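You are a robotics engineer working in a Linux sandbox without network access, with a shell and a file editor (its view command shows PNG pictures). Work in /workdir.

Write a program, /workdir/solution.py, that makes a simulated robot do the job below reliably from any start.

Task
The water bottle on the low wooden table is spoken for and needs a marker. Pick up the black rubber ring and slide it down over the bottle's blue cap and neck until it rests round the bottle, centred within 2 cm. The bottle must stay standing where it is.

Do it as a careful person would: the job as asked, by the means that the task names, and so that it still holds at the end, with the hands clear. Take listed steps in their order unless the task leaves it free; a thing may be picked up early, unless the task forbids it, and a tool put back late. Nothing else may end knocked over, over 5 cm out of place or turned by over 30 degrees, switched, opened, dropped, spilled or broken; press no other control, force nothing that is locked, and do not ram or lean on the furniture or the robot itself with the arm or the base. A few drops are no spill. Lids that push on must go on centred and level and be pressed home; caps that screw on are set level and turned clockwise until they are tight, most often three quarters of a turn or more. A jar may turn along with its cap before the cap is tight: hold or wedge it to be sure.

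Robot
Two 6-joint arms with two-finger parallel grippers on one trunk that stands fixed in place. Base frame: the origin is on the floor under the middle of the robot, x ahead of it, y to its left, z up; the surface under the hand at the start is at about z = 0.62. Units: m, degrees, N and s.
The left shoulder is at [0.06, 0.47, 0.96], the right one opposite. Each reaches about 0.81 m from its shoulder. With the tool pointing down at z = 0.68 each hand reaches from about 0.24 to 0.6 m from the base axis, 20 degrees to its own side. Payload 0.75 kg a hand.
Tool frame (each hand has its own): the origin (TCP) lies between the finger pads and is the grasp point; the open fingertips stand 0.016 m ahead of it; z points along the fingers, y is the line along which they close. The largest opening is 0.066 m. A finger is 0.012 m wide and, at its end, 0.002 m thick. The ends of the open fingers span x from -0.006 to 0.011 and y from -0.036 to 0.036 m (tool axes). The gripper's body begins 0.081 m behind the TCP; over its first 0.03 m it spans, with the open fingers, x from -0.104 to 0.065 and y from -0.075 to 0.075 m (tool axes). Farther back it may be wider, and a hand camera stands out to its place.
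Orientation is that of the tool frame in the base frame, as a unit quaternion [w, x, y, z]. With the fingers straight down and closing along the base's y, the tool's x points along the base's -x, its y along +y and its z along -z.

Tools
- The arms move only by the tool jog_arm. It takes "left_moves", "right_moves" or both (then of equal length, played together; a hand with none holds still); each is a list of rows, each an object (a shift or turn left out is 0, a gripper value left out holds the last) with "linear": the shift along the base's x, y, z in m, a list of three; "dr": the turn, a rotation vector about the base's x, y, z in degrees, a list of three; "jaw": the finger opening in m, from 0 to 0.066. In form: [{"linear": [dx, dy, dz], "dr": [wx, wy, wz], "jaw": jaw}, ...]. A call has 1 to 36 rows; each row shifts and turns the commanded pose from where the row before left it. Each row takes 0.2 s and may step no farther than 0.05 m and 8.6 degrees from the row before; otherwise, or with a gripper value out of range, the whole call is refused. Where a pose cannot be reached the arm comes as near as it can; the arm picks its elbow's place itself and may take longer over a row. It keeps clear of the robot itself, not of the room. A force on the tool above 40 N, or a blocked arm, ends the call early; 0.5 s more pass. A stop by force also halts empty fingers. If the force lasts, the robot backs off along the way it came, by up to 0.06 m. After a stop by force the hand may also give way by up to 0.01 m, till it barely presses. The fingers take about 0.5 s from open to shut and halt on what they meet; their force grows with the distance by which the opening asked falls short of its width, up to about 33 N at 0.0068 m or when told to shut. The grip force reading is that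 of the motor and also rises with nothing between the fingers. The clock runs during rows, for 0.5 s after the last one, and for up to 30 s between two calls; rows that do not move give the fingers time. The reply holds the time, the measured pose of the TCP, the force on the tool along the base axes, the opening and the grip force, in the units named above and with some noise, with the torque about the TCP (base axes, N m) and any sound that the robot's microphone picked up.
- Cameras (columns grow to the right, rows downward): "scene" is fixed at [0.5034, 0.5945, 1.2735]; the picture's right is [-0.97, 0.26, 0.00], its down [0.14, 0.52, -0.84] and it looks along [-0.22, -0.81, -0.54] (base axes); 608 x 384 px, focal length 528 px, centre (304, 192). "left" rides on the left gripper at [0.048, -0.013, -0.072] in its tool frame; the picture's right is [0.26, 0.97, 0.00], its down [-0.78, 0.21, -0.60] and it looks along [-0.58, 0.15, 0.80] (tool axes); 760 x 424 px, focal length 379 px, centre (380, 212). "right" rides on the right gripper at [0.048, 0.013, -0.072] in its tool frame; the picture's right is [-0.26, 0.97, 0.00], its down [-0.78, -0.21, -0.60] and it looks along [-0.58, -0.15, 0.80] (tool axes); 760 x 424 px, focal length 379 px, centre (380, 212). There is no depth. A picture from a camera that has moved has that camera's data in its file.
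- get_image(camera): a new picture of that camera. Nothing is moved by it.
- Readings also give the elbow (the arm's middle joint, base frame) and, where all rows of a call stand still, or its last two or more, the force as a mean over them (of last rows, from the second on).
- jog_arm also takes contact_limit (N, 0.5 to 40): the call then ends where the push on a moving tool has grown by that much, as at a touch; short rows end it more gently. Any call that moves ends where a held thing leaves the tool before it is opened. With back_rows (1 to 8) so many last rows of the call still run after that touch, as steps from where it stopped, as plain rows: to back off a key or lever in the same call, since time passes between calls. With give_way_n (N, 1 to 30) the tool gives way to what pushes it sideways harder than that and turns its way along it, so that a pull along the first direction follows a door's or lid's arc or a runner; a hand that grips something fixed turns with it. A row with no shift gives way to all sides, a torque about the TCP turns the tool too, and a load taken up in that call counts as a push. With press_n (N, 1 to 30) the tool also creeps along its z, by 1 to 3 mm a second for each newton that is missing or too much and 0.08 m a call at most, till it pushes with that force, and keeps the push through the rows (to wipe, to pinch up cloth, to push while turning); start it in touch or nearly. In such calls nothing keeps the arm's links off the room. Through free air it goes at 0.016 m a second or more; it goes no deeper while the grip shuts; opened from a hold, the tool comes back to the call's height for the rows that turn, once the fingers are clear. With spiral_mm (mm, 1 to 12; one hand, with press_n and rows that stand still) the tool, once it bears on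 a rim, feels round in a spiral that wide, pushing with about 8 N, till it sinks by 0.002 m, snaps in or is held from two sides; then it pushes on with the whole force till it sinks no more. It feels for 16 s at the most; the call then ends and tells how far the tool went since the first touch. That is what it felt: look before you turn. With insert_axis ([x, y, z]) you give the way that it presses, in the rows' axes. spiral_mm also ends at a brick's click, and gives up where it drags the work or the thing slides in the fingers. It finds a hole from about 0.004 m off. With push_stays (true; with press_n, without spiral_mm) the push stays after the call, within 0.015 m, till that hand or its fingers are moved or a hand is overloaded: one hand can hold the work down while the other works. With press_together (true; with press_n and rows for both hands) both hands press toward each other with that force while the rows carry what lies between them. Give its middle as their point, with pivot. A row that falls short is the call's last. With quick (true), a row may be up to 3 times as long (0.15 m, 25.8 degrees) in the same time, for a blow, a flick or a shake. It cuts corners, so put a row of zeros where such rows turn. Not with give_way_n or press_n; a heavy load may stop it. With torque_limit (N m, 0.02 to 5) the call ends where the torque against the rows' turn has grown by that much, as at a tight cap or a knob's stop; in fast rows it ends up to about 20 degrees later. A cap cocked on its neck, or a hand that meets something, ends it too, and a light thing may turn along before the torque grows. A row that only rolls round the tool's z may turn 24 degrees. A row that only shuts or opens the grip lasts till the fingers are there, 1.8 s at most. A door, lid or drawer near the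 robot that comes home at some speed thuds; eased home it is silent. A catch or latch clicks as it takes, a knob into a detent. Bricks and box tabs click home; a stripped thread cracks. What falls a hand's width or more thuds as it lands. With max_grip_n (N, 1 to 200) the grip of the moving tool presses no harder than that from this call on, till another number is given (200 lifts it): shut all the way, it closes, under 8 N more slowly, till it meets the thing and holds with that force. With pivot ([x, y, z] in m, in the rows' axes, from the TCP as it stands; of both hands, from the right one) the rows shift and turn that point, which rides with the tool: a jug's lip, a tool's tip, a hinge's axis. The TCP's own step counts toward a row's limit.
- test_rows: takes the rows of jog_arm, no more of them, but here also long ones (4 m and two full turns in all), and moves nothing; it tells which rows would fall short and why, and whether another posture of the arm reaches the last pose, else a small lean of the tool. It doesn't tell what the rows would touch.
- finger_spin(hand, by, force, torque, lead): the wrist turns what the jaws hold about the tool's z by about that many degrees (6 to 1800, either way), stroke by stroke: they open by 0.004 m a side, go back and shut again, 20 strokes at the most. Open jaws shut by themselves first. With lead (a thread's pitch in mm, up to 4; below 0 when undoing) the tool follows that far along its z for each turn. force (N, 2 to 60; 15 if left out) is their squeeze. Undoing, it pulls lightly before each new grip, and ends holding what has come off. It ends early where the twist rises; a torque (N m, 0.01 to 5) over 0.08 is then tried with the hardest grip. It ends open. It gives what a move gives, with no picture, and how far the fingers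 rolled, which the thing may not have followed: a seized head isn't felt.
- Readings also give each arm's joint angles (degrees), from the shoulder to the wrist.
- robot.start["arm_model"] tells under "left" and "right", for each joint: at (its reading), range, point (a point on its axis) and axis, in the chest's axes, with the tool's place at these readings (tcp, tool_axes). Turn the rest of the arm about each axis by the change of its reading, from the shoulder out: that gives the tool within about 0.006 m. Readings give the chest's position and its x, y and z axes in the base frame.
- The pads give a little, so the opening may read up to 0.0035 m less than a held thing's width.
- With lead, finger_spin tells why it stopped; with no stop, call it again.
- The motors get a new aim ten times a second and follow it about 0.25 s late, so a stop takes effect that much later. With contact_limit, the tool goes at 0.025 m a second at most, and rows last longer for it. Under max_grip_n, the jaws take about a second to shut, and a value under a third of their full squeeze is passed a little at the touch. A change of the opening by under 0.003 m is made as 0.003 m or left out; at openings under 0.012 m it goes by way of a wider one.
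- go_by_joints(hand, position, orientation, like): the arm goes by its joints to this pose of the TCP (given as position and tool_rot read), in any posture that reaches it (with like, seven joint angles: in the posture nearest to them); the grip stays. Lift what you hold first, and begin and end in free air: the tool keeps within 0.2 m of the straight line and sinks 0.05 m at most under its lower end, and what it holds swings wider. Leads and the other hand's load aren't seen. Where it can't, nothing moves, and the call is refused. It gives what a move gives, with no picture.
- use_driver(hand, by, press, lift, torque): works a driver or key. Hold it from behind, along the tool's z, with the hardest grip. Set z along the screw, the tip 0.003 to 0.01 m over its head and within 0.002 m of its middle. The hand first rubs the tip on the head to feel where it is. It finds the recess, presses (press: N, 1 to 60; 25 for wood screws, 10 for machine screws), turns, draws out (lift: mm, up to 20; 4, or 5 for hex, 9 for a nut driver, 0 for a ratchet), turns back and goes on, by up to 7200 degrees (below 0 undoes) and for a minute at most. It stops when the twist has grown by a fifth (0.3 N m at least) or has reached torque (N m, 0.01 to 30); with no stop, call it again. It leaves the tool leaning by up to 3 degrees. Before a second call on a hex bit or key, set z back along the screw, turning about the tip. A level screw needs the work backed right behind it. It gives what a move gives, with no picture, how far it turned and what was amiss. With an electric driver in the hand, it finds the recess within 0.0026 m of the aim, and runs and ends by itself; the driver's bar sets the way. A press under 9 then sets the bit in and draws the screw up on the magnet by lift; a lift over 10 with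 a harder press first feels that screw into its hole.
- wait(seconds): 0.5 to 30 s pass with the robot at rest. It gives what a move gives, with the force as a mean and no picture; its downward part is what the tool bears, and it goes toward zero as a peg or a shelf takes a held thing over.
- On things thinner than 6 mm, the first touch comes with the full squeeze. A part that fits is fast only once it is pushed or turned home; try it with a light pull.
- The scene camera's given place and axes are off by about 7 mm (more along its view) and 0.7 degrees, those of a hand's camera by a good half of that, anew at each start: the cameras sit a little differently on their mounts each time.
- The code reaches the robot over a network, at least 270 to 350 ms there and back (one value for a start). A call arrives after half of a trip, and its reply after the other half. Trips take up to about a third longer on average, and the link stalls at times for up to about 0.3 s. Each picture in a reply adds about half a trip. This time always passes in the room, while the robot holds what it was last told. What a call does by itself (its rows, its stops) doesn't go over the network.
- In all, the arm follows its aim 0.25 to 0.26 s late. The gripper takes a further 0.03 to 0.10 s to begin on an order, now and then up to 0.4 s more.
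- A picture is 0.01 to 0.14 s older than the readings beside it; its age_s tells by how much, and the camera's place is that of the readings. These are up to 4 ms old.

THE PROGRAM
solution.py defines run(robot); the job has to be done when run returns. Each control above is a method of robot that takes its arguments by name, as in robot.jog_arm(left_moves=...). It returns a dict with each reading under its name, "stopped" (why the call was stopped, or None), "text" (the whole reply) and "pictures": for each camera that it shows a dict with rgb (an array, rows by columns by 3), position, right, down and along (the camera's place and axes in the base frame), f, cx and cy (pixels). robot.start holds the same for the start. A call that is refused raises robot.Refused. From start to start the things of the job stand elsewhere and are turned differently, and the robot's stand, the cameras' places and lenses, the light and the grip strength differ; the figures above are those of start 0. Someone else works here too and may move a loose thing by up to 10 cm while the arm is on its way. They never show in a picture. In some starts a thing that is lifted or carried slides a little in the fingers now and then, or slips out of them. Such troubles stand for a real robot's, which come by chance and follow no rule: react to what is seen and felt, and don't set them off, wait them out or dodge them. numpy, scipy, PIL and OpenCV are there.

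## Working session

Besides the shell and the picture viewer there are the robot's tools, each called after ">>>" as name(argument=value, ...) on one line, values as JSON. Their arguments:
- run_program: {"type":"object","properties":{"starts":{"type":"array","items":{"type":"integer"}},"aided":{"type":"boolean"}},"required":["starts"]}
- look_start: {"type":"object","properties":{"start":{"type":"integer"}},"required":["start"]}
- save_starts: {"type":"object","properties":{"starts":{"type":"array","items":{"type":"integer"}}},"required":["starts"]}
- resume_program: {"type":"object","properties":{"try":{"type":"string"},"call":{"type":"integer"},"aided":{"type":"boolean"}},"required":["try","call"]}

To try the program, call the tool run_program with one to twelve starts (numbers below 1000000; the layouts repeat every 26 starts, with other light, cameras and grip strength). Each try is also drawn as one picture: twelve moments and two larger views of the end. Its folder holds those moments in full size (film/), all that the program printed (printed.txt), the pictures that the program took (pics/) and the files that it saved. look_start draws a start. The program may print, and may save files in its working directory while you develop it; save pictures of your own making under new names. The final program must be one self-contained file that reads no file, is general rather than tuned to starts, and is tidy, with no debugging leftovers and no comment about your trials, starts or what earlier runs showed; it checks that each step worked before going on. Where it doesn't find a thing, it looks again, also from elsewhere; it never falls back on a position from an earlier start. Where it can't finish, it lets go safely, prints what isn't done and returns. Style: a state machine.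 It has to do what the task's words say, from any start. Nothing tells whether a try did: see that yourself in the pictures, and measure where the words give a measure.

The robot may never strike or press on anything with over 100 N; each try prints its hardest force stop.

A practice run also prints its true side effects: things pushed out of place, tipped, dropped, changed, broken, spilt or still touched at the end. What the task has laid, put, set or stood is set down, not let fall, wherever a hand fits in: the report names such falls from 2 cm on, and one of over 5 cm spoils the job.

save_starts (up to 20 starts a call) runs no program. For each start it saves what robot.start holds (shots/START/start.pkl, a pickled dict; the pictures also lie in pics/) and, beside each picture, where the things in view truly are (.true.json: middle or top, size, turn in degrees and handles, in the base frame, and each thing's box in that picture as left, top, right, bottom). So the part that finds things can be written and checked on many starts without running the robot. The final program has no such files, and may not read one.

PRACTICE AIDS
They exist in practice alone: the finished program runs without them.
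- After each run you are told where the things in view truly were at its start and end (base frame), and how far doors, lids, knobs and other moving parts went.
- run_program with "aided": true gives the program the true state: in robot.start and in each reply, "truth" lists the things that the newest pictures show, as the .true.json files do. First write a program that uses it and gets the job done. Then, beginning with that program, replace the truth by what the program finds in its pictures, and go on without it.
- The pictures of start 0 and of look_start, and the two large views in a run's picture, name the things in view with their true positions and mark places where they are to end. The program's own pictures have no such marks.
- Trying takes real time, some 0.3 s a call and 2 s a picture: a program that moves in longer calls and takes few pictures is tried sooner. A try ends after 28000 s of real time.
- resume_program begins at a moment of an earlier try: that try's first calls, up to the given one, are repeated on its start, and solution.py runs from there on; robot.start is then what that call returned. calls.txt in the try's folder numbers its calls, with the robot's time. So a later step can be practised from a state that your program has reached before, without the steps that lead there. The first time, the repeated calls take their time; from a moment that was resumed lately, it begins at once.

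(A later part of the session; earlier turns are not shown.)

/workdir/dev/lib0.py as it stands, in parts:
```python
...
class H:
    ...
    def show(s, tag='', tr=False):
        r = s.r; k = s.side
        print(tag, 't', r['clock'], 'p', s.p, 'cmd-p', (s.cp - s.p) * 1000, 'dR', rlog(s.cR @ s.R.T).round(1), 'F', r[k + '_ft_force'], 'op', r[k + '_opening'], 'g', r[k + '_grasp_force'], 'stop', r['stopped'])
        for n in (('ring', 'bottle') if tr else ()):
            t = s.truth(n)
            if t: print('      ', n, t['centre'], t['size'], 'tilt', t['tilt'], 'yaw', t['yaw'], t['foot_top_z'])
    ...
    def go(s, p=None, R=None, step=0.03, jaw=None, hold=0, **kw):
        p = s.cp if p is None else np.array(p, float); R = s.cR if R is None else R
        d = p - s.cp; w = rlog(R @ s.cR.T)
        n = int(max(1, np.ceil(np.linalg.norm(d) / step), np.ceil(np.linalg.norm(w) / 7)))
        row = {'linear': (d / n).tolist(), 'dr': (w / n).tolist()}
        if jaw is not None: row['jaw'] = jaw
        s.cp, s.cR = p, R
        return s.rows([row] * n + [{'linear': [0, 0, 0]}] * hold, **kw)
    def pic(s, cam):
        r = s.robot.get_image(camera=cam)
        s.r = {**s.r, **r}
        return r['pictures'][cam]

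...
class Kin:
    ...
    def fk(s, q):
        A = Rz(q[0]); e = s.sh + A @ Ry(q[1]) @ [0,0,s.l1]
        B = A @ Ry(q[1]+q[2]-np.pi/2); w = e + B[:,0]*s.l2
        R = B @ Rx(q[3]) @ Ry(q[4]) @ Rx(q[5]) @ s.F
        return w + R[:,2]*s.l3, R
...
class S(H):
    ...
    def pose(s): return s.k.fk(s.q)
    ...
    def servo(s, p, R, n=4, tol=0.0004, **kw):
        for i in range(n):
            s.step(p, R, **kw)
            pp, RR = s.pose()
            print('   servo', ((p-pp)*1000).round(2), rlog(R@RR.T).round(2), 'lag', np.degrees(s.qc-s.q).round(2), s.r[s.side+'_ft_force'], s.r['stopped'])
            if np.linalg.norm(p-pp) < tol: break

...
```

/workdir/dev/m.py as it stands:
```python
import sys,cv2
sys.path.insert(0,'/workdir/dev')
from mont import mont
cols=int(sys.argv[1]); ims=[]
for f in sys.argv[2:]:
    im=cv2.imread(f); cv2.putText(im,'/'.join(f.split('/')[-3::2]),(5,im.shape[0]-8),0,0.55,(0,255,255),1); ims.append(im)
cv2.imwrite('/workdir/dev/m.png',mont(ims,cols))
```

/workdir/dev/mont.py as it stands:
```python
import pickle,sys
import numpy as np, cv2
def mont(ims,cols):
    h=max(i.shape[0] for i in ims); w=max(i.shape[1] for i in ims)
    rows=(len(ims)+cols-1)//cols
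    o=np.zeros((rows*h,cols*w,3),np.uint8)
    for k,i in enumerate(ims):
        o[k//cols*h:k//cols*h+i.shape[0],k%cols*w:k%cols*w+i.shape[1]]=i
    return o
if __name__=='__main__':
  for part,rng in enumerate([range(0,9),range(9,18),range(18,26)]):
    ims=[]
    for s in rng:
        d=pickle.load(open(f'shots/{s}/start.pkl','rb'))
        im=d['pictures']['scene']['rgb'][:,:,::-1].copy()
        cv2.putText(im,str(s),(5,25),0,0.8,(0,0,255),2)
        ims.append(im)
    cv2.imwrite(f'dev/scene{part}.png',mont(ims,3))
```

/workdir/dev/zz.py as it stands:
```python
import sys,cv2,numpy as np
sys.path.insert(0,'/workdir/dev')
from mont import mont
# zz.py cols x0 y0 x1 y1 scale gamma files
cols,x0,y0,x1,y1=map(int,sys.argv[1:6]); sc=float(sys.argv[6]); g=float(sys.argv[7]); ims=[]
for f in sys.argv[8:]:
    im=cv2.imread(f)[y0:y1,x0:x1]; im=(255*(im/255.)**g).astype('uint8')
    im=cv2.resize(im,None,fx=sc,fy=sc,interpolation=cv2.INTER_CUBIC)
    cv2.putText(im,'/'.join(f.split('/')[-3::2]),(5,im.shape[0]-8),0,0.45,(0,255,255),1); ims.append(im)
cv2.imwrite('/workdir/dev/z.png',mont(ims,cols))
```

```bash
cd /workdir; grep -v '^       bottle' runs/009_start11/printed.txt | head -32; python3 dev/m.py 2 $(ls runs/009_start11/pics/*.png | tail -n 9 | sed -n '1p;2p;3p;5p;8p;9p')
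```

```text
   servo [-0.09 -1.62  0.68] [-0.24 -0.24  0.17] lag [-0.32  0.44 -1.35  0.37  0.04 -0.55] [-8.3, 14.6, 7.0] None
   servo [-0.31  0.7   0.91] [0.1  0.17 0.04] lag [-0.21  0.29 -1.22  0.05  0.37 -0.18] [-5.9, 12.4, 8.2] None
cam [ 16.0265 -75.6341 145.5543] base [0.3512 0.0134 0.6093] n [-4.5669  1.1326] ri 0.013806480640626386 rms 0.5562269488434957
off [0.0067 0.002  0.0206] ring-tip [ 0.0027  0.0086 -0.0717]
   servo [ 0.16 -0.99  0.99] [-0.06 -0.17  0.01] lag [-0.32  0.29 -0.51  0.5   0.32 -0.64] [3.4, -4.5, 4.3] None
   servo [-0.23  0.33  0.31] [-0.12  0.11 -0.09] lag [-0.22 -2.3  -1.11 -0.08  0.53  0.02] [-2.5, 4.7, -7.5] None
cam [  5.5263 -40.4276 123.973 ] base [0.354  0.0111 0.6095] n [ 0.93   -2.3703] ri 0.014120763596794724 rms 0.46864419918794087
off [0.0067 0.002  0.0208] ring-tip [ 0.0038 -0.0011 -0.0299]
   servo [ 1.58 -0.28 -0.16] [0.22 0.03 0.01] lag [ 0.14  0.53 -1.74 -0.24  0.73  0.31] [-8.1, 12.8, 9.7] None
   servo [0.49 0.   0.84] [ 0.23 -0.2   0.14] lag [ 0.02  0.39 -1.64  0.58  1.26 -0.62] [-8.8, 14.9, 8.5] None
cam [  3.8367 -25.8534 107.8865] base [0.3543 0.0101 0.6108] n [ 0.9098 -2.5158] ri 0.014257562346288362 rms 0.30582127570149104
ring-tip [-0.0007  0.0013 -0.0087]
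   servo [-1.32  1.21 -7.86] [-0.33  0.46  0.69] lag [-0.16  1.4  -1.77  0.01 -0.13 -0.91] [2.2, -2.9, 1.4] stopped in row 1 (left hand): the force on the tool passed its limit at 40 N (the readings are from after the stop); the commanded pose is now the measured one
   servo [-1.73  1.84 -8.04] [0.27 0.03 0.2 ] lag [-0.08  2.01 -1.91  0.84 -0.51 -1.85] [-2.8, 3.1, 4.5] None
down t 21.8 p [0.3529 0.0077 0.6362] cmd-p [  2.0863  -3.6539 -10.0613] dR [-0.5 -0.1  1. ] F [-2.8, 3.1, 4.5] op 0.0461 g 0.1 stop None
       ring [0.346, 0.005, 0.623] [0.036, 0.036, 0.005] tilt 0 yaw 155.0 [0.62, 0.625]
cam [  3.1872 -23.72   103.2942] base [0.3541 0.0103 0.611 ] n [ 0.9127 -2.4934] ri 0.014276703102936335 rms 0.278383431762377
ring-tip [-0.003   0.0026 -0.0044]
grip t 27.0 p [0.3548 0.0066 0.6369] cmd-p [  0.1863  -2.5539 -10.7613] dR [0.1 0.1 0.6] F [3.4, -7.2, 0.5] op 0.0251 g 3.4 stop None
       ring [0.348, 0.006, 0.623] [0.036, 0.036, 0.005] tilt 1 yaw 155.0 [0.62, 0.625]
   servo [-1.25  2.83 -9.17] [ 0.63  0.27 -0.19] lag [-0.1  -0.39 -1.13  0.61 -0.09 -1.2 ] [8.1, -15.4, -13.6] None
lift t 29.2 p [0.356  0.0038 0.6761] cmd-p [ 5.1115 -8.8899  9.4214] dR [-1.4 -0.9  0.5] F [8.1, -15.4, -13.6] op 0.0251 g 2.7 stop None
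       ring [0.35, 0.004, 0.662] [0.036, 0.036, 0.005] tilt 1 yaw 155.0 [0.659, 0.665]
   servo [ -6.07   5.18 -10.52] [ 0.53  0.48 -0.42] lag [-0.18 -1.02  1.3   0.43 -1.45 -0.98] [8.8, -12.6, -2.9] None
lift t 32.4 p [0.3521 0.0998 0.9305] cmd-p [-1.4697  1.0023  2.415 ] dR [-0.9 -0.8  0.5] F [8.8, -12.6, -2.9] op 0.0251 g 2.6 stop None
       ring [0.347, 0.101, 0.917] [0.036, 0.036, 0.005] tilt 1 yaw 155.0 [0.914, 0.92]
   servo [ -2.68   1.42 -13.61] [-0.03  1.09  0.3 ] lag [ 0.13  0.57  1.38  0.52 -2.74 -1.37] [13.4, -3.5, 0.3] None
   servo [0.12 0.49 0.49] [-0.02 -0.32 -0.19] lag [ 0.14  2.27  1.19  0.34 -2.51 -1.02] [-0.9, -1.7, 5.8] None
over t 37.4 p [0.4199 0.4095 0.8995] cmd-p [ -1.8741   1.2774 -17.952 ] dR [-0.   0.9  0.7] F [-0.9, -1.7, 5.8] op 0.0251 g 2.9 stop None
       ring [0.413, 0.41, 0.883] [0.036, 0.036, 0.005] tilt 1 yaw -160.0 [0.881, 0.886]
   servo [0.7  0.43 0.01] [ 0.1  -0.37 -0.1 ] lag [ 0.05  2.31  1.25  0.88 -2.81 -1.12] [1.9, 0.4, 8.2] None
over t 39.1 p [0.4262 0.4091 0.8835] cmd-p [ -2.1093   1.5163 -18.175 ] dR [0.2 0.7 0.4] F [1.9, 0.4, 8.2] op 0.0251 g 2.6 stop None
```

View /workdir/dev/m.png

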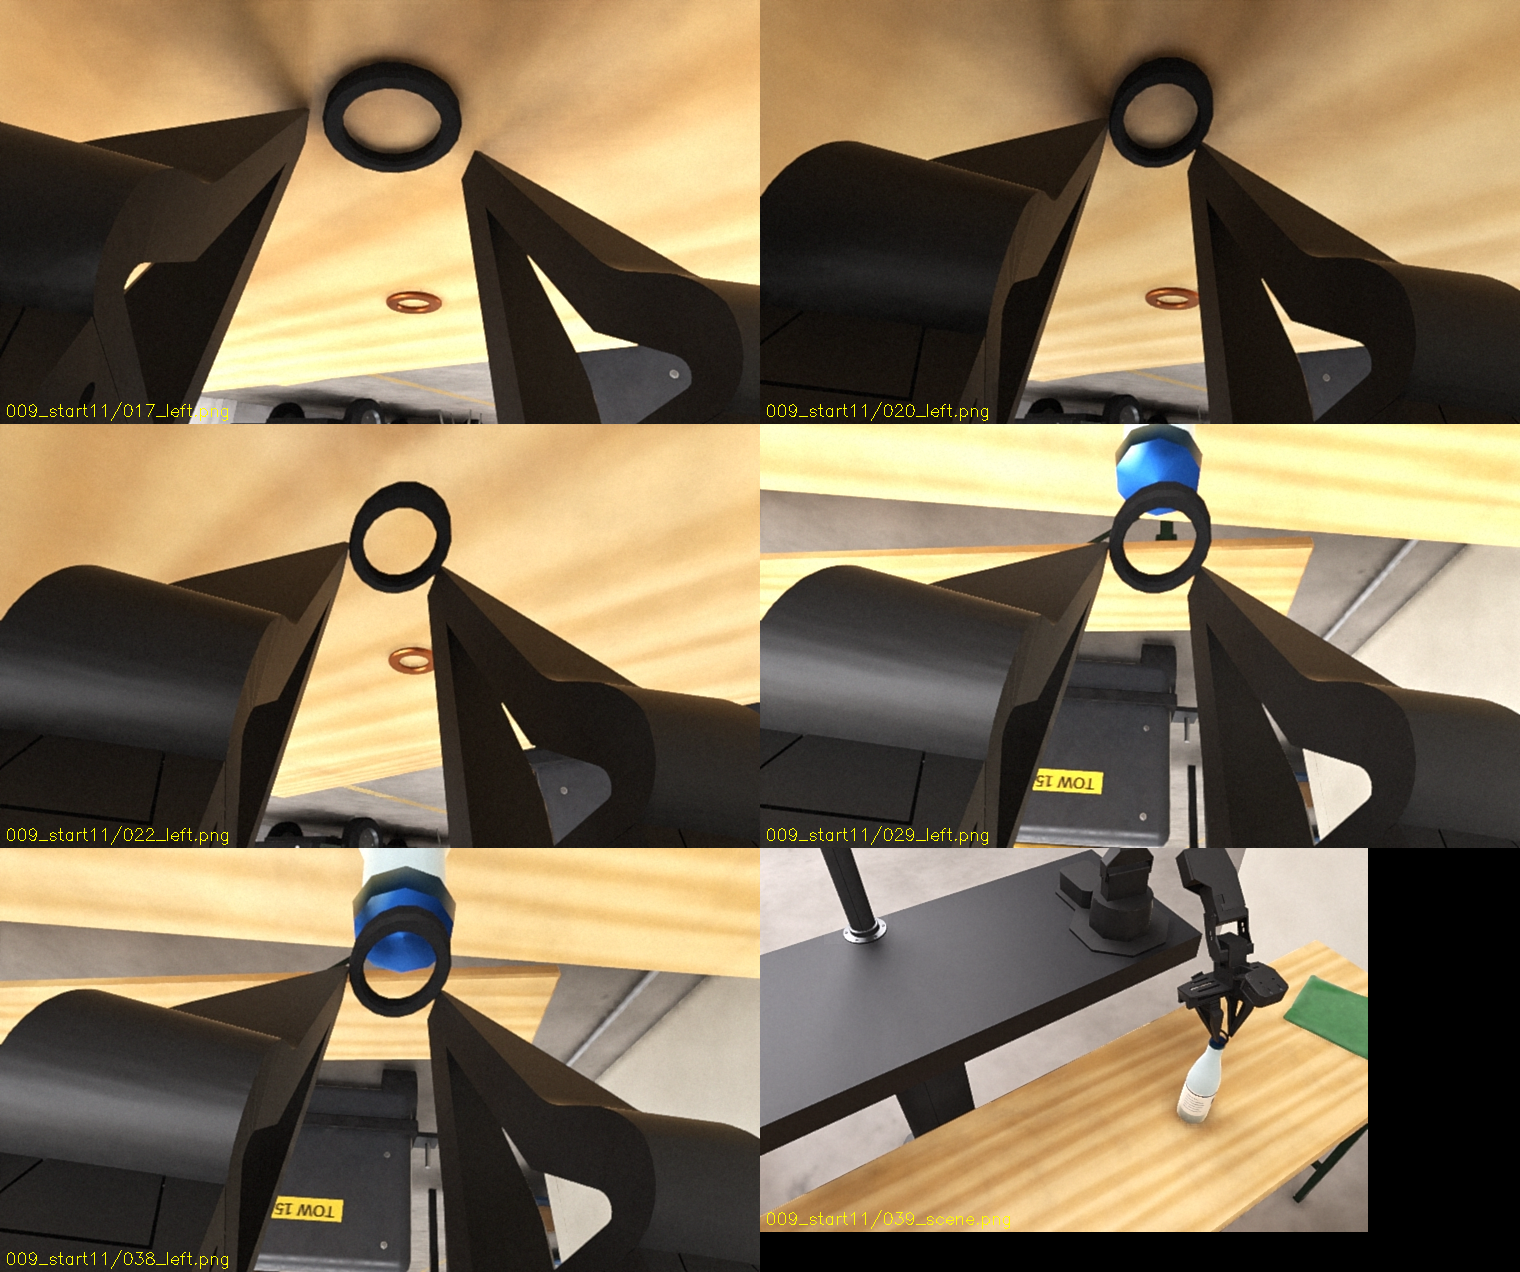

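```bash
cd /workdir; tail -3 runs/009_start11/calls.txt; cat > dev/e4.py <<'E'
def run(robot):
    h = S(robot, 'left')
    h.mid = np.radians([0,-0.75,-0.6,0,0.3,0])
    h.qc = h.q + np.radians([0.12,0.45,-1.0,0,0.5,0]); h.cp,h.cR = h.k.fk(h.qc)
    p,R=h.pose()
    p=p+[0,0.001,0]
    for i in range(1,11):
        h.servo(p+[0,0,-0.003*i-0.003], R, n=1); h.show('dn',True)
        if i in (2,4,6,10): h.pic('left')
    h.pic('scene')
    h.go(jaw=0.045,hold=4); h.show('open',True); h.pic('left')
    h.servo(p+[0,0,0.01], R, n=1); h.pic('left'); h.show('up',True)
E
cat dev/lib0.py dev/e4.py > solution.py
```

```text
30 44.6 s jog_arm
31 45.0 s get_image
32 45.5 s get_image
```

>>> resume_program(try="runs/009_start11", call=30, aided=true)

```text
start 11: the program ran to its end; ended at 66 s after 19 calls; force stops 1, the hardest at 40 N; side effects: none; picture: runs/010_start11/film.png
truly, at the start (base frame, m): rubber sealing ring middle [0.346, 0.005, 0.623], turned 155.0 degrees; water bottle middle [0.42, 0.41, 0.733], turned 156.0 degrees; copper washer middle [0.46, -0.076, 0.622], turned 90.0 degrees
truly, at the end (base frame, m): rubber sealing ring middle [0.338, 0.33, 0.623], turned 156.0 degrees; water bottle middle [0.42, 0.41, 0.733], turned 157.0 degrees
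59.0 [0.847, 0.853]
       bottle [0.42, 0.41, 0.734] [0.06, 0.057, 0.227] tilt 0 yaw 156.0 [0.62, 0.847]
   servo [ 0.09 -0.46 -0.1 ] [ 0.06 -0.08 -0.16] lag [ 0.02  0.77 -0.12 -0.26  0.32  0.21] [3.6, -0.6, 10.2] None
dn t 54.8 p [0.4263 0.4095 0.851 ] cmd-p [-1.7784  0.1488 -4.7708] dR [0.1 1.  0. ] F [3.6, -0.6, 10.2] op 0.0279 g 2.6 stop None
       ring [0.419, 0.41, 0.85] [0.036, 0.036, 0.005] tilt 1 yaw -159.0 [0.847, 0.852]
       bottle [0.42, 0.41, 0.734] [0.06, 0.057, 0.227] tilt 0 yaw 156.0 [0.62, 0.847]
   servo [-0.53  0.04 -1.28] [ 0.04  0.26 -0.08] lag [-0.21  0.95 -0.16 -0.23  0.44  0.25] [2.4, 0.7, 13.0] None
dn t 55.9 p [0.4269 0.409  0.8492] cmd-p [-2.4538 -1.1045 -5.9309] dR [ 0.2  1.3 -0.3] F [2.4, 0.7, 13.0] op 0.0281 g 3.7 stop None
       ring [0.42, 0.409, 0.85] [0.036, 0.036, 0.005] tilt 1 yaw -159.0 [0.847, 0.852]
       bottle [0.42, 0.41, 0.734] [0.06, 0.057, 0.227] tilt 0 yaw 156.0 [0.62, 0.847]
   servo [-1.2   0.44 -1.52] [0.12 0.34 0.55] lag [-0.33  1.05 -0.1   0.36  0.6  -0.85] [3.2, 0.3, 13.2] None
dn t 57.0 p [0.4276 0.4086 0.8464] cmd-p [-3.5286 -0.6981 -6.8958] dR [0.3 1.6 0.2] F [3.2, 0.3, 13.2] op 0.0286 g 4.4 stop None
       ring [0.42, 0.409, 0.85] [0.036, 0.036, 0.005] tilt 1 yaw -158.0 [0.847, 0.852]
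       bottle [0.42, 0.41, 0.734] [0.06, 0.057, 0.227] tilt 0 yaw 156.0 [0.62, 0.847]
   servo [-1.01  0.2   0.27] [-0.18  0.04  0.14] lag [-0.14  0.79  0.04 -0.1   0.52 -0.34] [2.7, -0.5, 10.4] None
dn t 58.9 p [0.4274 0.4088 0.8416] cmd-p [-3.7534 -0.0648 -5.827 ] dR [0.2 1.4 0.2] F [2.7, -0.5, 10.4] op 0.0297 g 3.9 stop None
       ring [0.417, 0.41, 0.849] [0.036, 0.036, 0.005] tilt 11 yaw -152.0 [0.843, 0.855]
       bottle [0.42, 0.41, 0.734] [0.06, 0.057, 0.227] tilt 0 yaw 156.0 [0.62, 0.847]
open t 63.0 p [0.4275 0.4092 0.8413] cmd-p [-3.8534 -0.4648 -5.527 ] dR [-0.   1.5  0.2] F [4.3, 0.9, 1.4] op 0.0447 g 0.0 stop None
       ring [0.364, 0.388, 0.713] [0.036, 0.036, 0.005] tilt 135 yaw -7.0 [0.693, 0.732]
       bottle [0.42, 0.41, 0.733] [0.06, 0.057, 0.227] tilt 0 yaw 157.0 [0.62, 0.847]
   servo [1.01 0.53 0.67] [ 0.21 -0.39 -0.27] lag [ 0.13 -1.71 -0.95  0.2   0.61 -0.18] [-0.6, -1.7, -10.8] None
up t 65.1 p [0.4254 0.4085 0.8842] cmd-p [ 6.2327  0.1716 15.6177] dR [-0.3 -1.9  0.2] F [-0.6, -1.7, -10.8] op 0.0447 g 0.1 stop None
       ring [0.338, 0.33, 0.623] [0.036, 0.036, 0.005] tilt 0 yaw 156.0 [0.62, 0.625]
       bottle [0.42, 0.41, 0.733] [0.06, 0.057, 0.227] tilt 0 yaw 157.0 [0.62, 0.847]
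```

```bash
cd /workdir; grep -v '^       bottle' runs/010_start11/printed.txt | head -22; python3 dev/m.py 2 $(ls runs/010_start11/pics/*.png | tail -n 7 | head -6)
```

```text
   servo [-0.71  0.33 -0.31] [-0.02 -0.18  0.02] lag [ 0.16  0.36  0.14  0.19 -0.26 -0.1 ] [1.4, -0.9, 6.6] None
dn t 45.7 p [0.4271 0.4087 0.8692] cmd-p [-0.4361  1.4018 -2.7325] dR [0.2 0.3 0. ] F [1.4, -0.9, 6.6] op 0.0251 g 3.3 stop None
       ring [0.421, 0.41, 0.853] [0.036, 0.036, 0.005] tilt 1 yaw -160.0 [0.851, 0.856]
   servo [-1.2  -0.27 -1.11] [-0.22  0.27  0.21] lag [ 0.17  0.47 -0.05 -0.29 -0.08 -0.02] [2.6, -1.3, 7.2] None
dn t 46.8 p [0.4276 0.4093 0.867 ] cmd-p [-0.1264  0.5677 -2.7496] dR [-0.2  0.3  0.2] F [2.6, -1.3, 7.2] op 0.0251 g 2.4 stop None
       ring [0.421, 0.411, 0.851] [0.036, 0.036, 0.005] tilt 1 yaw -160.0 [0.848, 0.854]
   servo [-1.89 -0.18 -1.62] [ 0.3   0.57 -0.23] lag [-0.02  0.61 -0.08 -0.11  0.34 -0.11] [2.4, -2.1, 9.1] None
dn t 48.6 p [0.4283 0.4092 0.8645] cmd-p [-1.6747  0.0804 -3.9423] dR [0.1 0.8 0.1] F [2.4, -2.1, 9.1] op 0.0251 g 2.9 stop None
       ring [0.422, 0.41, 0.85] [0.036, 0.036, 0.005] tilt 0 yaw -160.0 [0.847, 0.852]
   servo [-1.5  -0.17 -1.58] [ 0.1   0.43 -0.01] lag [-0.33  0.7  -0.03  0.04  0.4  -0.15] [3.0, 1.7, 10.3] None
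dn t 49.7 p [0.4279 0.4092 0.8615] cmd-p [-2.6486 -1.4383 -4.8755] dR [ 0.3  1.  -0.1] F [3.0, 1.7, 10.3] op 0.0252 g 3.2 stop None
       ring [0.421, 0.41, 0.85] [0.036, 0.036, 0.005] tilt 0 yaw -160.0 [0.847, 0.852]
   servo [-0.91  0.01 -1.59] [0.03 0.48 0.23] lag [-0.27  0.9  -0.14  0.01  0.62 -0.3 ] [3.8, 0.7, 10.4] None
dn t 51.3 p [0.4273 0.409  0.8585] cmd-p [-2.9288 -0.9653 -5.8122] dR [0.2 1.4 0. ] F [3.8, 0.7, 10.4] op 0.0253 g 3.7 stop None
       ring [0.421, 0.41, 0.849] [0.036, 0.036, 0.005] tilt 1 yaw -160.0 [0.846, 0.853]
   servo [ 0.89 -0.07  0.88] [-0.27 -0.19  0.19] lag [-0.11  0.72 -0.17 -0.37  0.39  0.15] [-0.4, 1.7, 8.9] None
dn t 52.9 p [0.4255 0.4091 0.853 ] cmd-p [-1.6994 -0.8906 -4.2574] dR [ 0.  1. -0.] F [-0.4, 1.7, 8.9] op 0.0272 g 4.6 stop None
       ring [0.419, 0.41, 0.85] [0.036, 0.036, 0.005] tilt 1 yaw -159.0 [0.847, 0.853]
   servo [ 0.09 -0.46 -0.1 ] [ 0.06 -0.08 -0.16] lag [ 0.02  0.77 -0.12 -0.26  0.32  0.21] [3.6, -0.6, 10.2] None
dn t 54.8 p [0.4263 0.4095 0.851 ] cmd-p [-1.7784  0.1488 -4.7708] dR [0.1 1.  0. ] F [3.6, -0.6, 10.2] op 0.0279 g 2.6 stop None
       ring [0.419, 0.41, 0.85] [0.036, 0.036, 0.005] tilt 1 yaw -159.0 [0.847, 0.852]
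   servo [-0.53  0.04 -1.28] [ 0.04  0.26 -0.08] lag [-0.21  0.95 -0.16 -0.23  0.44  0.25] [2.4, 0.7, 13.0] None
```

View /workdir/dev/m.png

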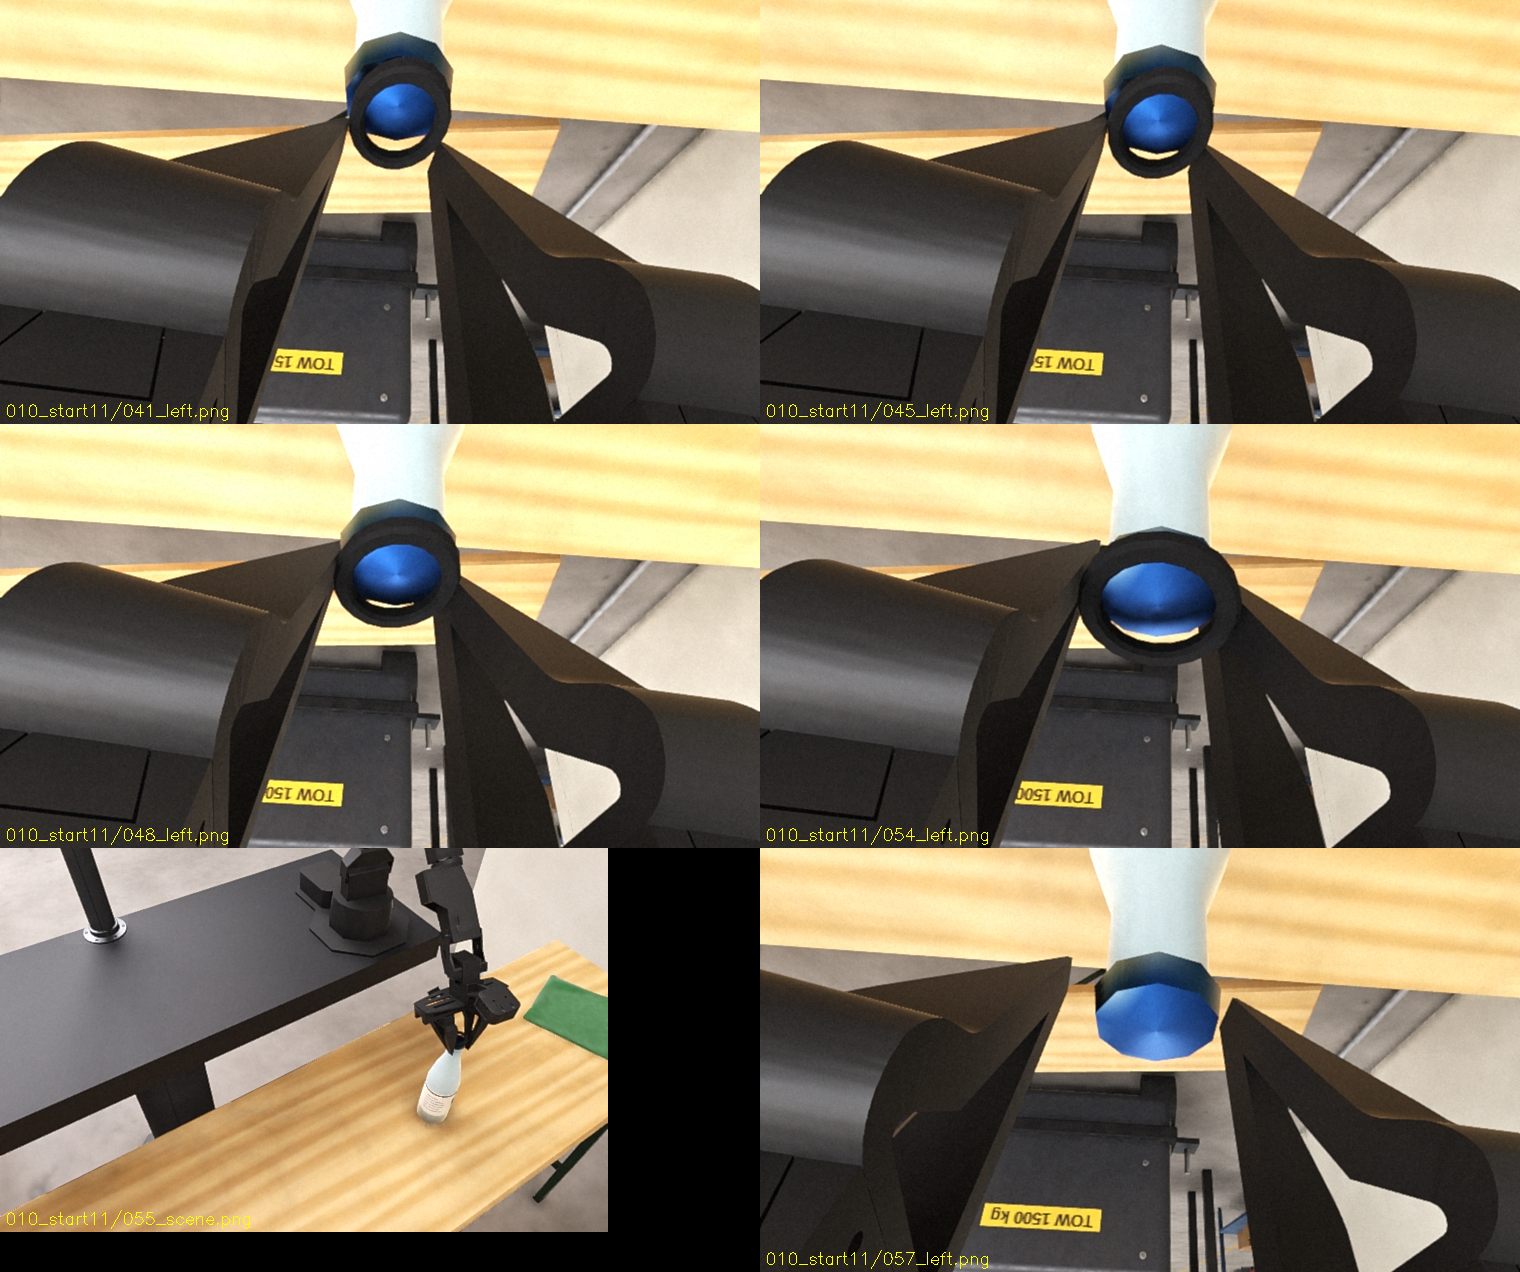

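```bash
cd /workdir; cat > dev/e4.py <<'E'
def run(robot):
    h = S(robot, 'left')
    h.mid = np.radians([0,-0.75,-0.6,0,0.3,0])
    h.qc = h.q + np.radians([0.12,0.45,-1.0,0,0.5,0]); h.cp,h.cR = h.k.fk(h.qc)
    p,R=h.pose()
    p=p+[-0.0008,0.001,0]
    for dz in (-0.004,-0.007,-0.0095):
        h.servo(p+[0,0,dz], R, n=1); h.show('dn',True)
    h.go(jaw=0.045,hold=6); h.show('open',True); h.pic('left')
    h.servo(p+[0,0,0.005], R, n=2); h.show('up',True)
    h.go(jaw=0.030,hold=4,max_grip_n=200); h.pic('left'); h.show('set',True)
    h.servo(p+[0,0,0.0], R, n=3); h.pic('left')
    mid=h.mid.copy()
    for i in range(1,14):
        h.mid=mid.copy()
        h.servo(p+[0,0,-0.0025*i], R, n=1); h.show('dn',True)
        if i in (3,6,9,13): h.pic('left')
        if h.r['stopped']: break
    h.pic('scene')
    h.go(jaw=0.045,hold=4); h.show('open',True); h.pic('left')
    h.servo(p+[0,0,0.01], R, n=1); h.pic('left'); h.show('up',True)
E
sed -i "s/'stop', r\['stopped'\])/'stop', r['stopped'], *[(t['centre'], t['tilt']) for t in (s.truth('ring'), s.truth('bottle')) if tr and t])/; s/if tr else ()):/if 0 else ()):/" dev/lib0.py
cat dev/lib0.py dev/e4.py > solution.py
```

```text
(no output)
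```

>>> resume_program(try="runs/009_start11", call=30, aided=true)

```text
start 11: the program ran to its end; ended at 84 s after 35 calls; force stops 0; side effects: sealring was dropped, not set down; picture: runs/011_start11/film.png
truly, at the start (base frame, m): rubber sealing ring middle [0.346, 0.005, 0.623], turned 155.0 degrees; water bottle middle [0.42, 0.41, 0.733], turned 156.0 degrees; copper washer middle [0.46, -0.076, 0.622], turned 90.0 degrees
truly, at the end (base frame, m): rubber sealing ring middle [0.289, 0.386, 0.623], turned -1.0 degrees; water bottle middle [0.42, 0.409, 0.733], turned 158.0 degrees
dn t 70.3 p [0.4318 0.4073 0.8682] cmd-p [ -7.2795   1.269  -15.3777] dR [0.5 2.6 0. ] F [-2.1, 1.3, 22.2] op 0.0298 g 0.0 stop None ([0.424, 0.408, 0.849], 13) ([0.423, 0.409, 0.734], 2)
   servo [ -8.17   2.23 -13.63] [0.35 2.48 0.1 ] lag [ 0.26  2.25  0.63 -0.27  0.36  0.13] [-1.3, -2.2, 24.1] None
dn t 71.4 p [0.4338 0.4068 0.8685] cmd-p [ -9.1048   3.2358 -18.2093] dR [0.6 3.2 0.3] F [-1.3, -2.2, 24.1] op 0.0298 g 0.1 stop None ([0.426, 0.407, 0.849], 12) ([0.424, 0.408, 0.735], 2)
   servo [-10.     2.6  -16.22] [0.46 3.02 0.2 ] lag [ 0.24  2.52  0.74 -0.23  0.54 -0.  ] [0.7, 0.0, 28.4] None
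dn t 72.5 p [0.4356 0.4064 0.8686] cmd-p [-10.9353   3.6385 -20.8121] dR [0.7 3.7 0.3] F [0.7, 0.0, 28.4] op 0.0298 g 0.1 stop None ([0.428, 0.407, 0.849], 12) ([0.425, 0.408, 0.735], 3)
   servo [-10.42   2.81 -18.42] [0.59 3.31 0.14] lag [ 0.23  2.87  0.73 -0.11  1.01 -0.04] [-3.3, 0.3, 29.4] None
dn t 74.2 p [0.436  0.4062 0.8683] cmd-p [-12.9695   4.3551 -23.5288] dR [0.9 4.6 0.3] F [-3.3, 0.3, 29.4] op 0.0298 g 0.1 stop None ([0.429, 0.407, 0.849], 12) ([0.425, 0.408, 0.735], 3)
   servo [-12.4    2.24 -21.31] [ 0.75  3.78 -0.06] lag [ 0.06  3.17  0.91 -0.    0.52 -0.08] [-3.2, 0.6, 33.8] None
dn t 75.3 p [0.438  0.4068 0.8687] cmd-p [-13.3964   3.244  -25.9178] dR [1.  4.6 0.2] F [-3.2, 0.6, 33.8] op 0.03 g 0.1 stop None ([0.43, 0.407, 0.849], 12) ([0.426, 0.408, 0.735], 3)
   servo [-14.01   2.23 -23.72] [ 0.68  4.26 -0.01] lag [ 0.09  3.43  1.01 -0.5   0.61  0.18] [-3.9, 1.1, 36.1] None
dn t 76.4 p [0.4396 0.4068 0.8686] cmd-p [-15.0831   3.0567 -28.3382] dR [0.8 5.  0.2] F [-3.9, 1.1, 36.1] op 0.03 g 0.1 stop None ([0.432, 0.407, 0.849], 12) ([0.427, 0.408, 0.735], 4)
   servo [-15.11   2.72 -26.29] [ 0.98  4.61 -0.05] lag [ 0.01  3.76  1.09  0.17  1.12 -0.28] [-1.2, -1.1, 39.0] None
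dn t 77.6 p [0.4407 0.4063 0.8687] cmd-p [-17.7513   4.2742 -31.4344] dR [1.3 5.8 0.2] F [-1.2, -1.1, 39.0] op 0.0298 g 0.0 stop None ([0.433, 0.406, 0.849], 11) ([0.428, 0.408, 0.735], 4)
open t 80.8 p [0.4248 0.4106 0.8396] cmd-p [-1.8513 -0.0258 -2.3344] dR [-0.   1.   0.2] F [-0.4, 0.9, 5.0] op 0.0449 g 0.1 stop None ([0.289, 0.386, 0.623], 180) ([0.419, 0.409, 0.734], 0)
   servo [ 1.48 -0.27 -0.8 ] [-0.22 -0.44 -0.1 ] lag [-0.09 -1.58 -0.81 -0.06  0.35  0.02] [-0.3, 0.9, -11.1] None
up t 82.8 p [0.4241 0.4093 0.8857] cmd-p [ 5.6961 -1.7466 14.2058] dR [-0.5 -2.  -0. ] F [-0.3, 0.9, -11.1] op 0.0449 g 0.1 stop None ([0.289, 0.386, 0.623], 180) ([0.42, 0.409, 0.733], 0)
```

```bash
cd /workdir; grep -v '^   servo' runs/011_start11/printed.txt | cut -c1-220; python3 dev/zz.py 3 250 0 520 220 2.2 0.7 $(ls runs/011_start11/pics/*left.png | tail -n 9)
```

```text
dn t 45.7 p [0.4265 0.4094 0.8715] cmd-p [-0.623   0.6988 -3.0217] dR [ 0.2  0.4 -0.1] F [1.3, -1.0, 6.3] op 0.0251 g 3.3 stop None ([0.42, 0.411, 0.856], 1) ([0.42, 0.41, 0.733], 0)
dn t 46.9 p [0.4259 0.4094 0.8672] cmd-p [-0.8925 -1.3682 -2.0984] dR [ 0.1  0.3 -0.1] F [2.7, -0.4, 7.1] op 0.0251 g 2.4 stop None ([0.42, 0.411, 0.852], 1) ([0.42, 0.41, 0.733], 0)
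dn t 48.0 p [0.4256 0.4086 0.8656] cmd-p [-0.7457 -0.5387 -2.5959] dR [0.3 0.4 0.2] F [3.2, 0.0, 7.3] op 0.0251 g 3.5 stop None ([0.419, 0.41, 0.85], 1) ([0.42, 0.41, 0.733], 0)
open t 51.4 p [0.4252 0.4094 0.8651] cmd-p [-0.3457 -1.3387 -2.0959] dR [0.  0.4 0.2] F [2.5, 0.6, 1.0] op 0.0449 g 0.0 stop None ([0.418, 0.41, 0.848], 14) ([0.42, 0.41, 0.733], 0)
up t 54.5 p [0.4251 0.409  0.8788] cmd-p [ 3.7753 -1.4657  1.0568] dR [-0.2  0.2  0.2] F [-11.3, 3.4, 1.5] op 0.0449 g 0.1 stop None ([0.418, 0.41, 0.848], 14) ([0.42, 0.41, 0.733], 0)
set t 56.6 p [0.4243 0.4088 0.8776] cmd-p [ 4.5753 -1.2657  2.2568] dR [ 0.  -0.2  0.1] F [-13.2, 2.3, -0.5] op 0.03 g 0.0 stop None ([0.418, 0.41, 0.848], 14) ([0.42, 0.41, 0.733], 0)
dn t 62.2 p [0.425  0.4099 0.8699] cmd-p [ 0.0035  0.4671 -2.06  ] dR [0.  0.6 0.3] F [0.8, 0.3, 7.3] op 0.03 g 0.0 stop None ([0.418, 0.41, 0.848], 14) ([0.42, 0.41, 0.733], 0)
dn t 63.5 p [0.426  0.4098 0.8685] cmd-p [-0.2673 -1.7944 -2.3272] dR [ 0.   0.5 -0.1] F [2.7, -0.6, 7.5] op 0.03 g 0.1 stop None ([0.418, 0.41, 0.848], 14) ([0.42, 0.41, 0.733], 0)
dn t 64.6 p [0.4269 0.4089 0.868 ] cmd-p [-2.3501 -0.6598 -5.1956] dR [ 0.2  1.2 -0.1] F [1.5, 0.9, 11.8] op 0.0298 g 0.0 stop None ([0.419, 0.41, 0.848], 14) ([0.42, 0.41, 0.734], 0)
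dn t 66.3 p [0.4282 0.4082 0.868 ] cmd-p [-3.6805  0.043  -7.6983] dR [ 0.3  1.6 -0. ] F [1.8, 1.4, 15.0] op 0.0298 g 0.0 stop None ([0.42, 0.409, 0.848], 13) ([0.421, 0.409, 0.734], 1)
dn t 67.3 p [0.4283 0.4082 0.8681] cmd-p [ -5.176    2.157  -10.8333] dR [0.5 2.1 0.3] F [-2.9, 0.2, 16.5] op 0.0298 g 0.1 stop None ([0.42, 0.409, 0.848], 13) ([0.421, 0.409, 0.734], 1)
dn t 68.5 p [0.43   0.4081 0.8681] cmd-p [ -5.1524   2.2539 -12.7747] dR [0.6 2.  0.4] F [-1.6, -1.2, 19.4] op 0.0298 g 0.0 stop None ([0.422, 0.409, 0.848], 13) ([0.422, 0.409, 0.734], 1)
dn t 70.3 p [0.4318 0.4073 0.8682] cmd-p [ -7.2795   1.269  -15.3777] dR [0.5 2.6 0. ] F [-2.1, 1.3, 22.2] op 0.0298 g 0.0 stop None ([0.424, 0.408, 0.849], 13) ([0.423, 0.409, 0.734], 2)
dn t 71.4 p [0.4338 0.4068 0.8685] cmd-p [ -9.1048   3.2358 -18.2093] dR [0.6 3.2 0.3] F [-1.3, -2.2, 24.1] op 0.0298 g 0.1 stop None ([0.426, 0.407, 0.849], 12) ([0.424, 0.408, 0.735], 2)
dn t 72.5 p [0.4356 0.4064 0.8686] cmd-p [-10.9353   3.6385 -20.8121] dR [0.7 3.7 0.3] F [0.7, 0.0, 28.4] op 0.0298 g 0.1 stop None ([0.428, 0.407, 0.849], 12) ([0.425, 0.408, 0.735], 3)
dn t 74.2 p [0.436  0.4062 0.8683] cmd-p [-12.9695   4.3551 -23.5288] dR [0.9 4.6 0.3] F [-3.3, 0.3, 29.4] op 0.0298 g 0.1 stop None ([0.429, 0.407, 0.849], 12) ([0.425, 0.408, 0.735], 3)
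dn t 75.3 p [0.438  0.4068 0.8687] cmd-p [-13.3964   3.244  -25.9178] dR [1.  4.6 0.2] F [-3.2, 0.6, 33.8] op 0.03 g 0.1 stop None ([0.43, 0.407, 0.849], 12) ([0.426, 0.408, 0.735], 3)
dn t 76.4 p [0.4396 0.4068 0.8686] cmd-p [-15.0831   3.0567 -28.3382] dR [0.8 5.  0.2] F [-3.9, 1.1, 36.1] op 0.03 g 0.1 stop None ([0.432, 0.407, 0.849], 12) ([0.427, 0.408, 0.735], 4)
dn t 77.6 p [0.4407 0.4063 0.8687] cmd-p [-17.7513   4.2742 -31.4344] dR [1.3 5.8 0.2] F [-1.2, -1.1, 39.0] op 0.0298 g 0.0 stop None ([0.433, 0.406, 0.849], 11) ([0.428, 0.408, 0.735], 4)
open t 80.8 p [0.4248 0.4106 0.8396] cmd-p [-1.8513 -0.0258 -2.3344] dR [-0.   1.   0.2] F [-0.4, 0.9, 5.0] op 0.0449 g 0.1 stop None ([0.289, 0.386, 0.623], 180) ([0.419, 0.409, 0.734], 0)
up t 82.8 p [0.4241 0.4093 0.8857] cmd-p [ 5.6961 -1.7466 14.2058] dR [-0.5 -2.  -0. ] F [-0.3, 0.9, -11.1] op 0.0449 g 0.1 stop None ([0.289, 0.386, 0.623], 180) ([0.42, 0.409, 0.733], 0)
```

View /workdir/dev/z.png

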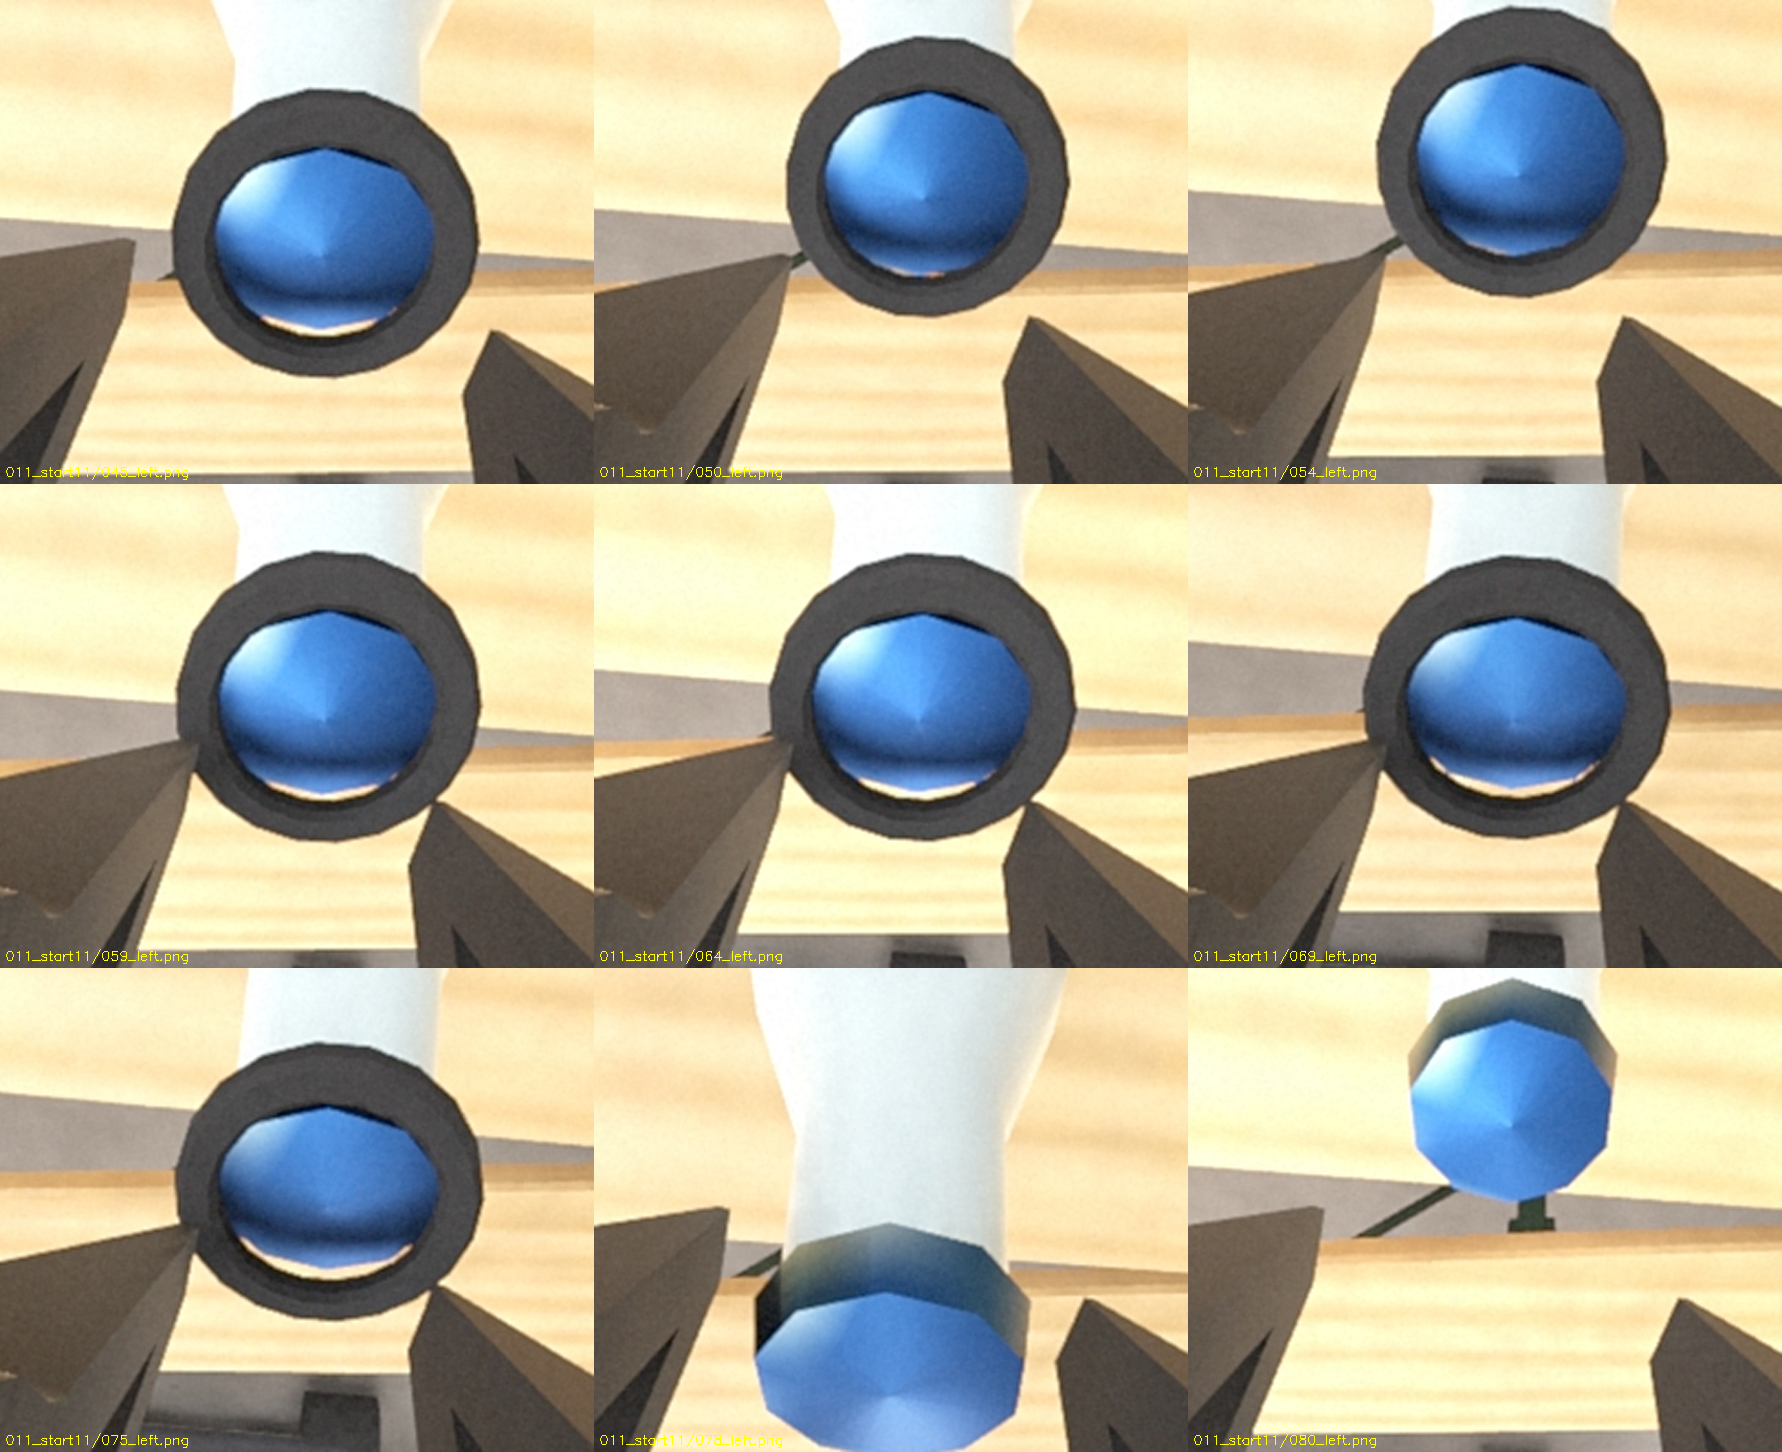

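```bash
cd /workdir; pip list 2>/dev/null | head -30; python3 dev/zz.py 2 320 0 470 170 6 0.8 runs/011_start11/pics/080_left.png runs/011_start11/pics/045_left.png; cat runs/011_start11/pics/0{45,80}_left.json
```

```text
{"position": [0.3527, 0.4063, 0.9183], "right": [-0.071, 0.9969, -0.0327], "down": [0.5638, 0.0673, 0.8232], "along": [0.8229, 0.0401, -0.5669], "f": 379.1, "cx": 380.0, "cy": 212.0, "age_s": 0.106}{"position": [0.3521, 0.405, 0.9398], "right": [-0.0762, 0.9967, -0.0279], "down": [0.572, 0.0667, 0.8175], "along": [0.8167, 0.0463, -0.5751], "f": 379.1, "cx": 380.0, "cy": 212.0, "age_s": 0.089}
```

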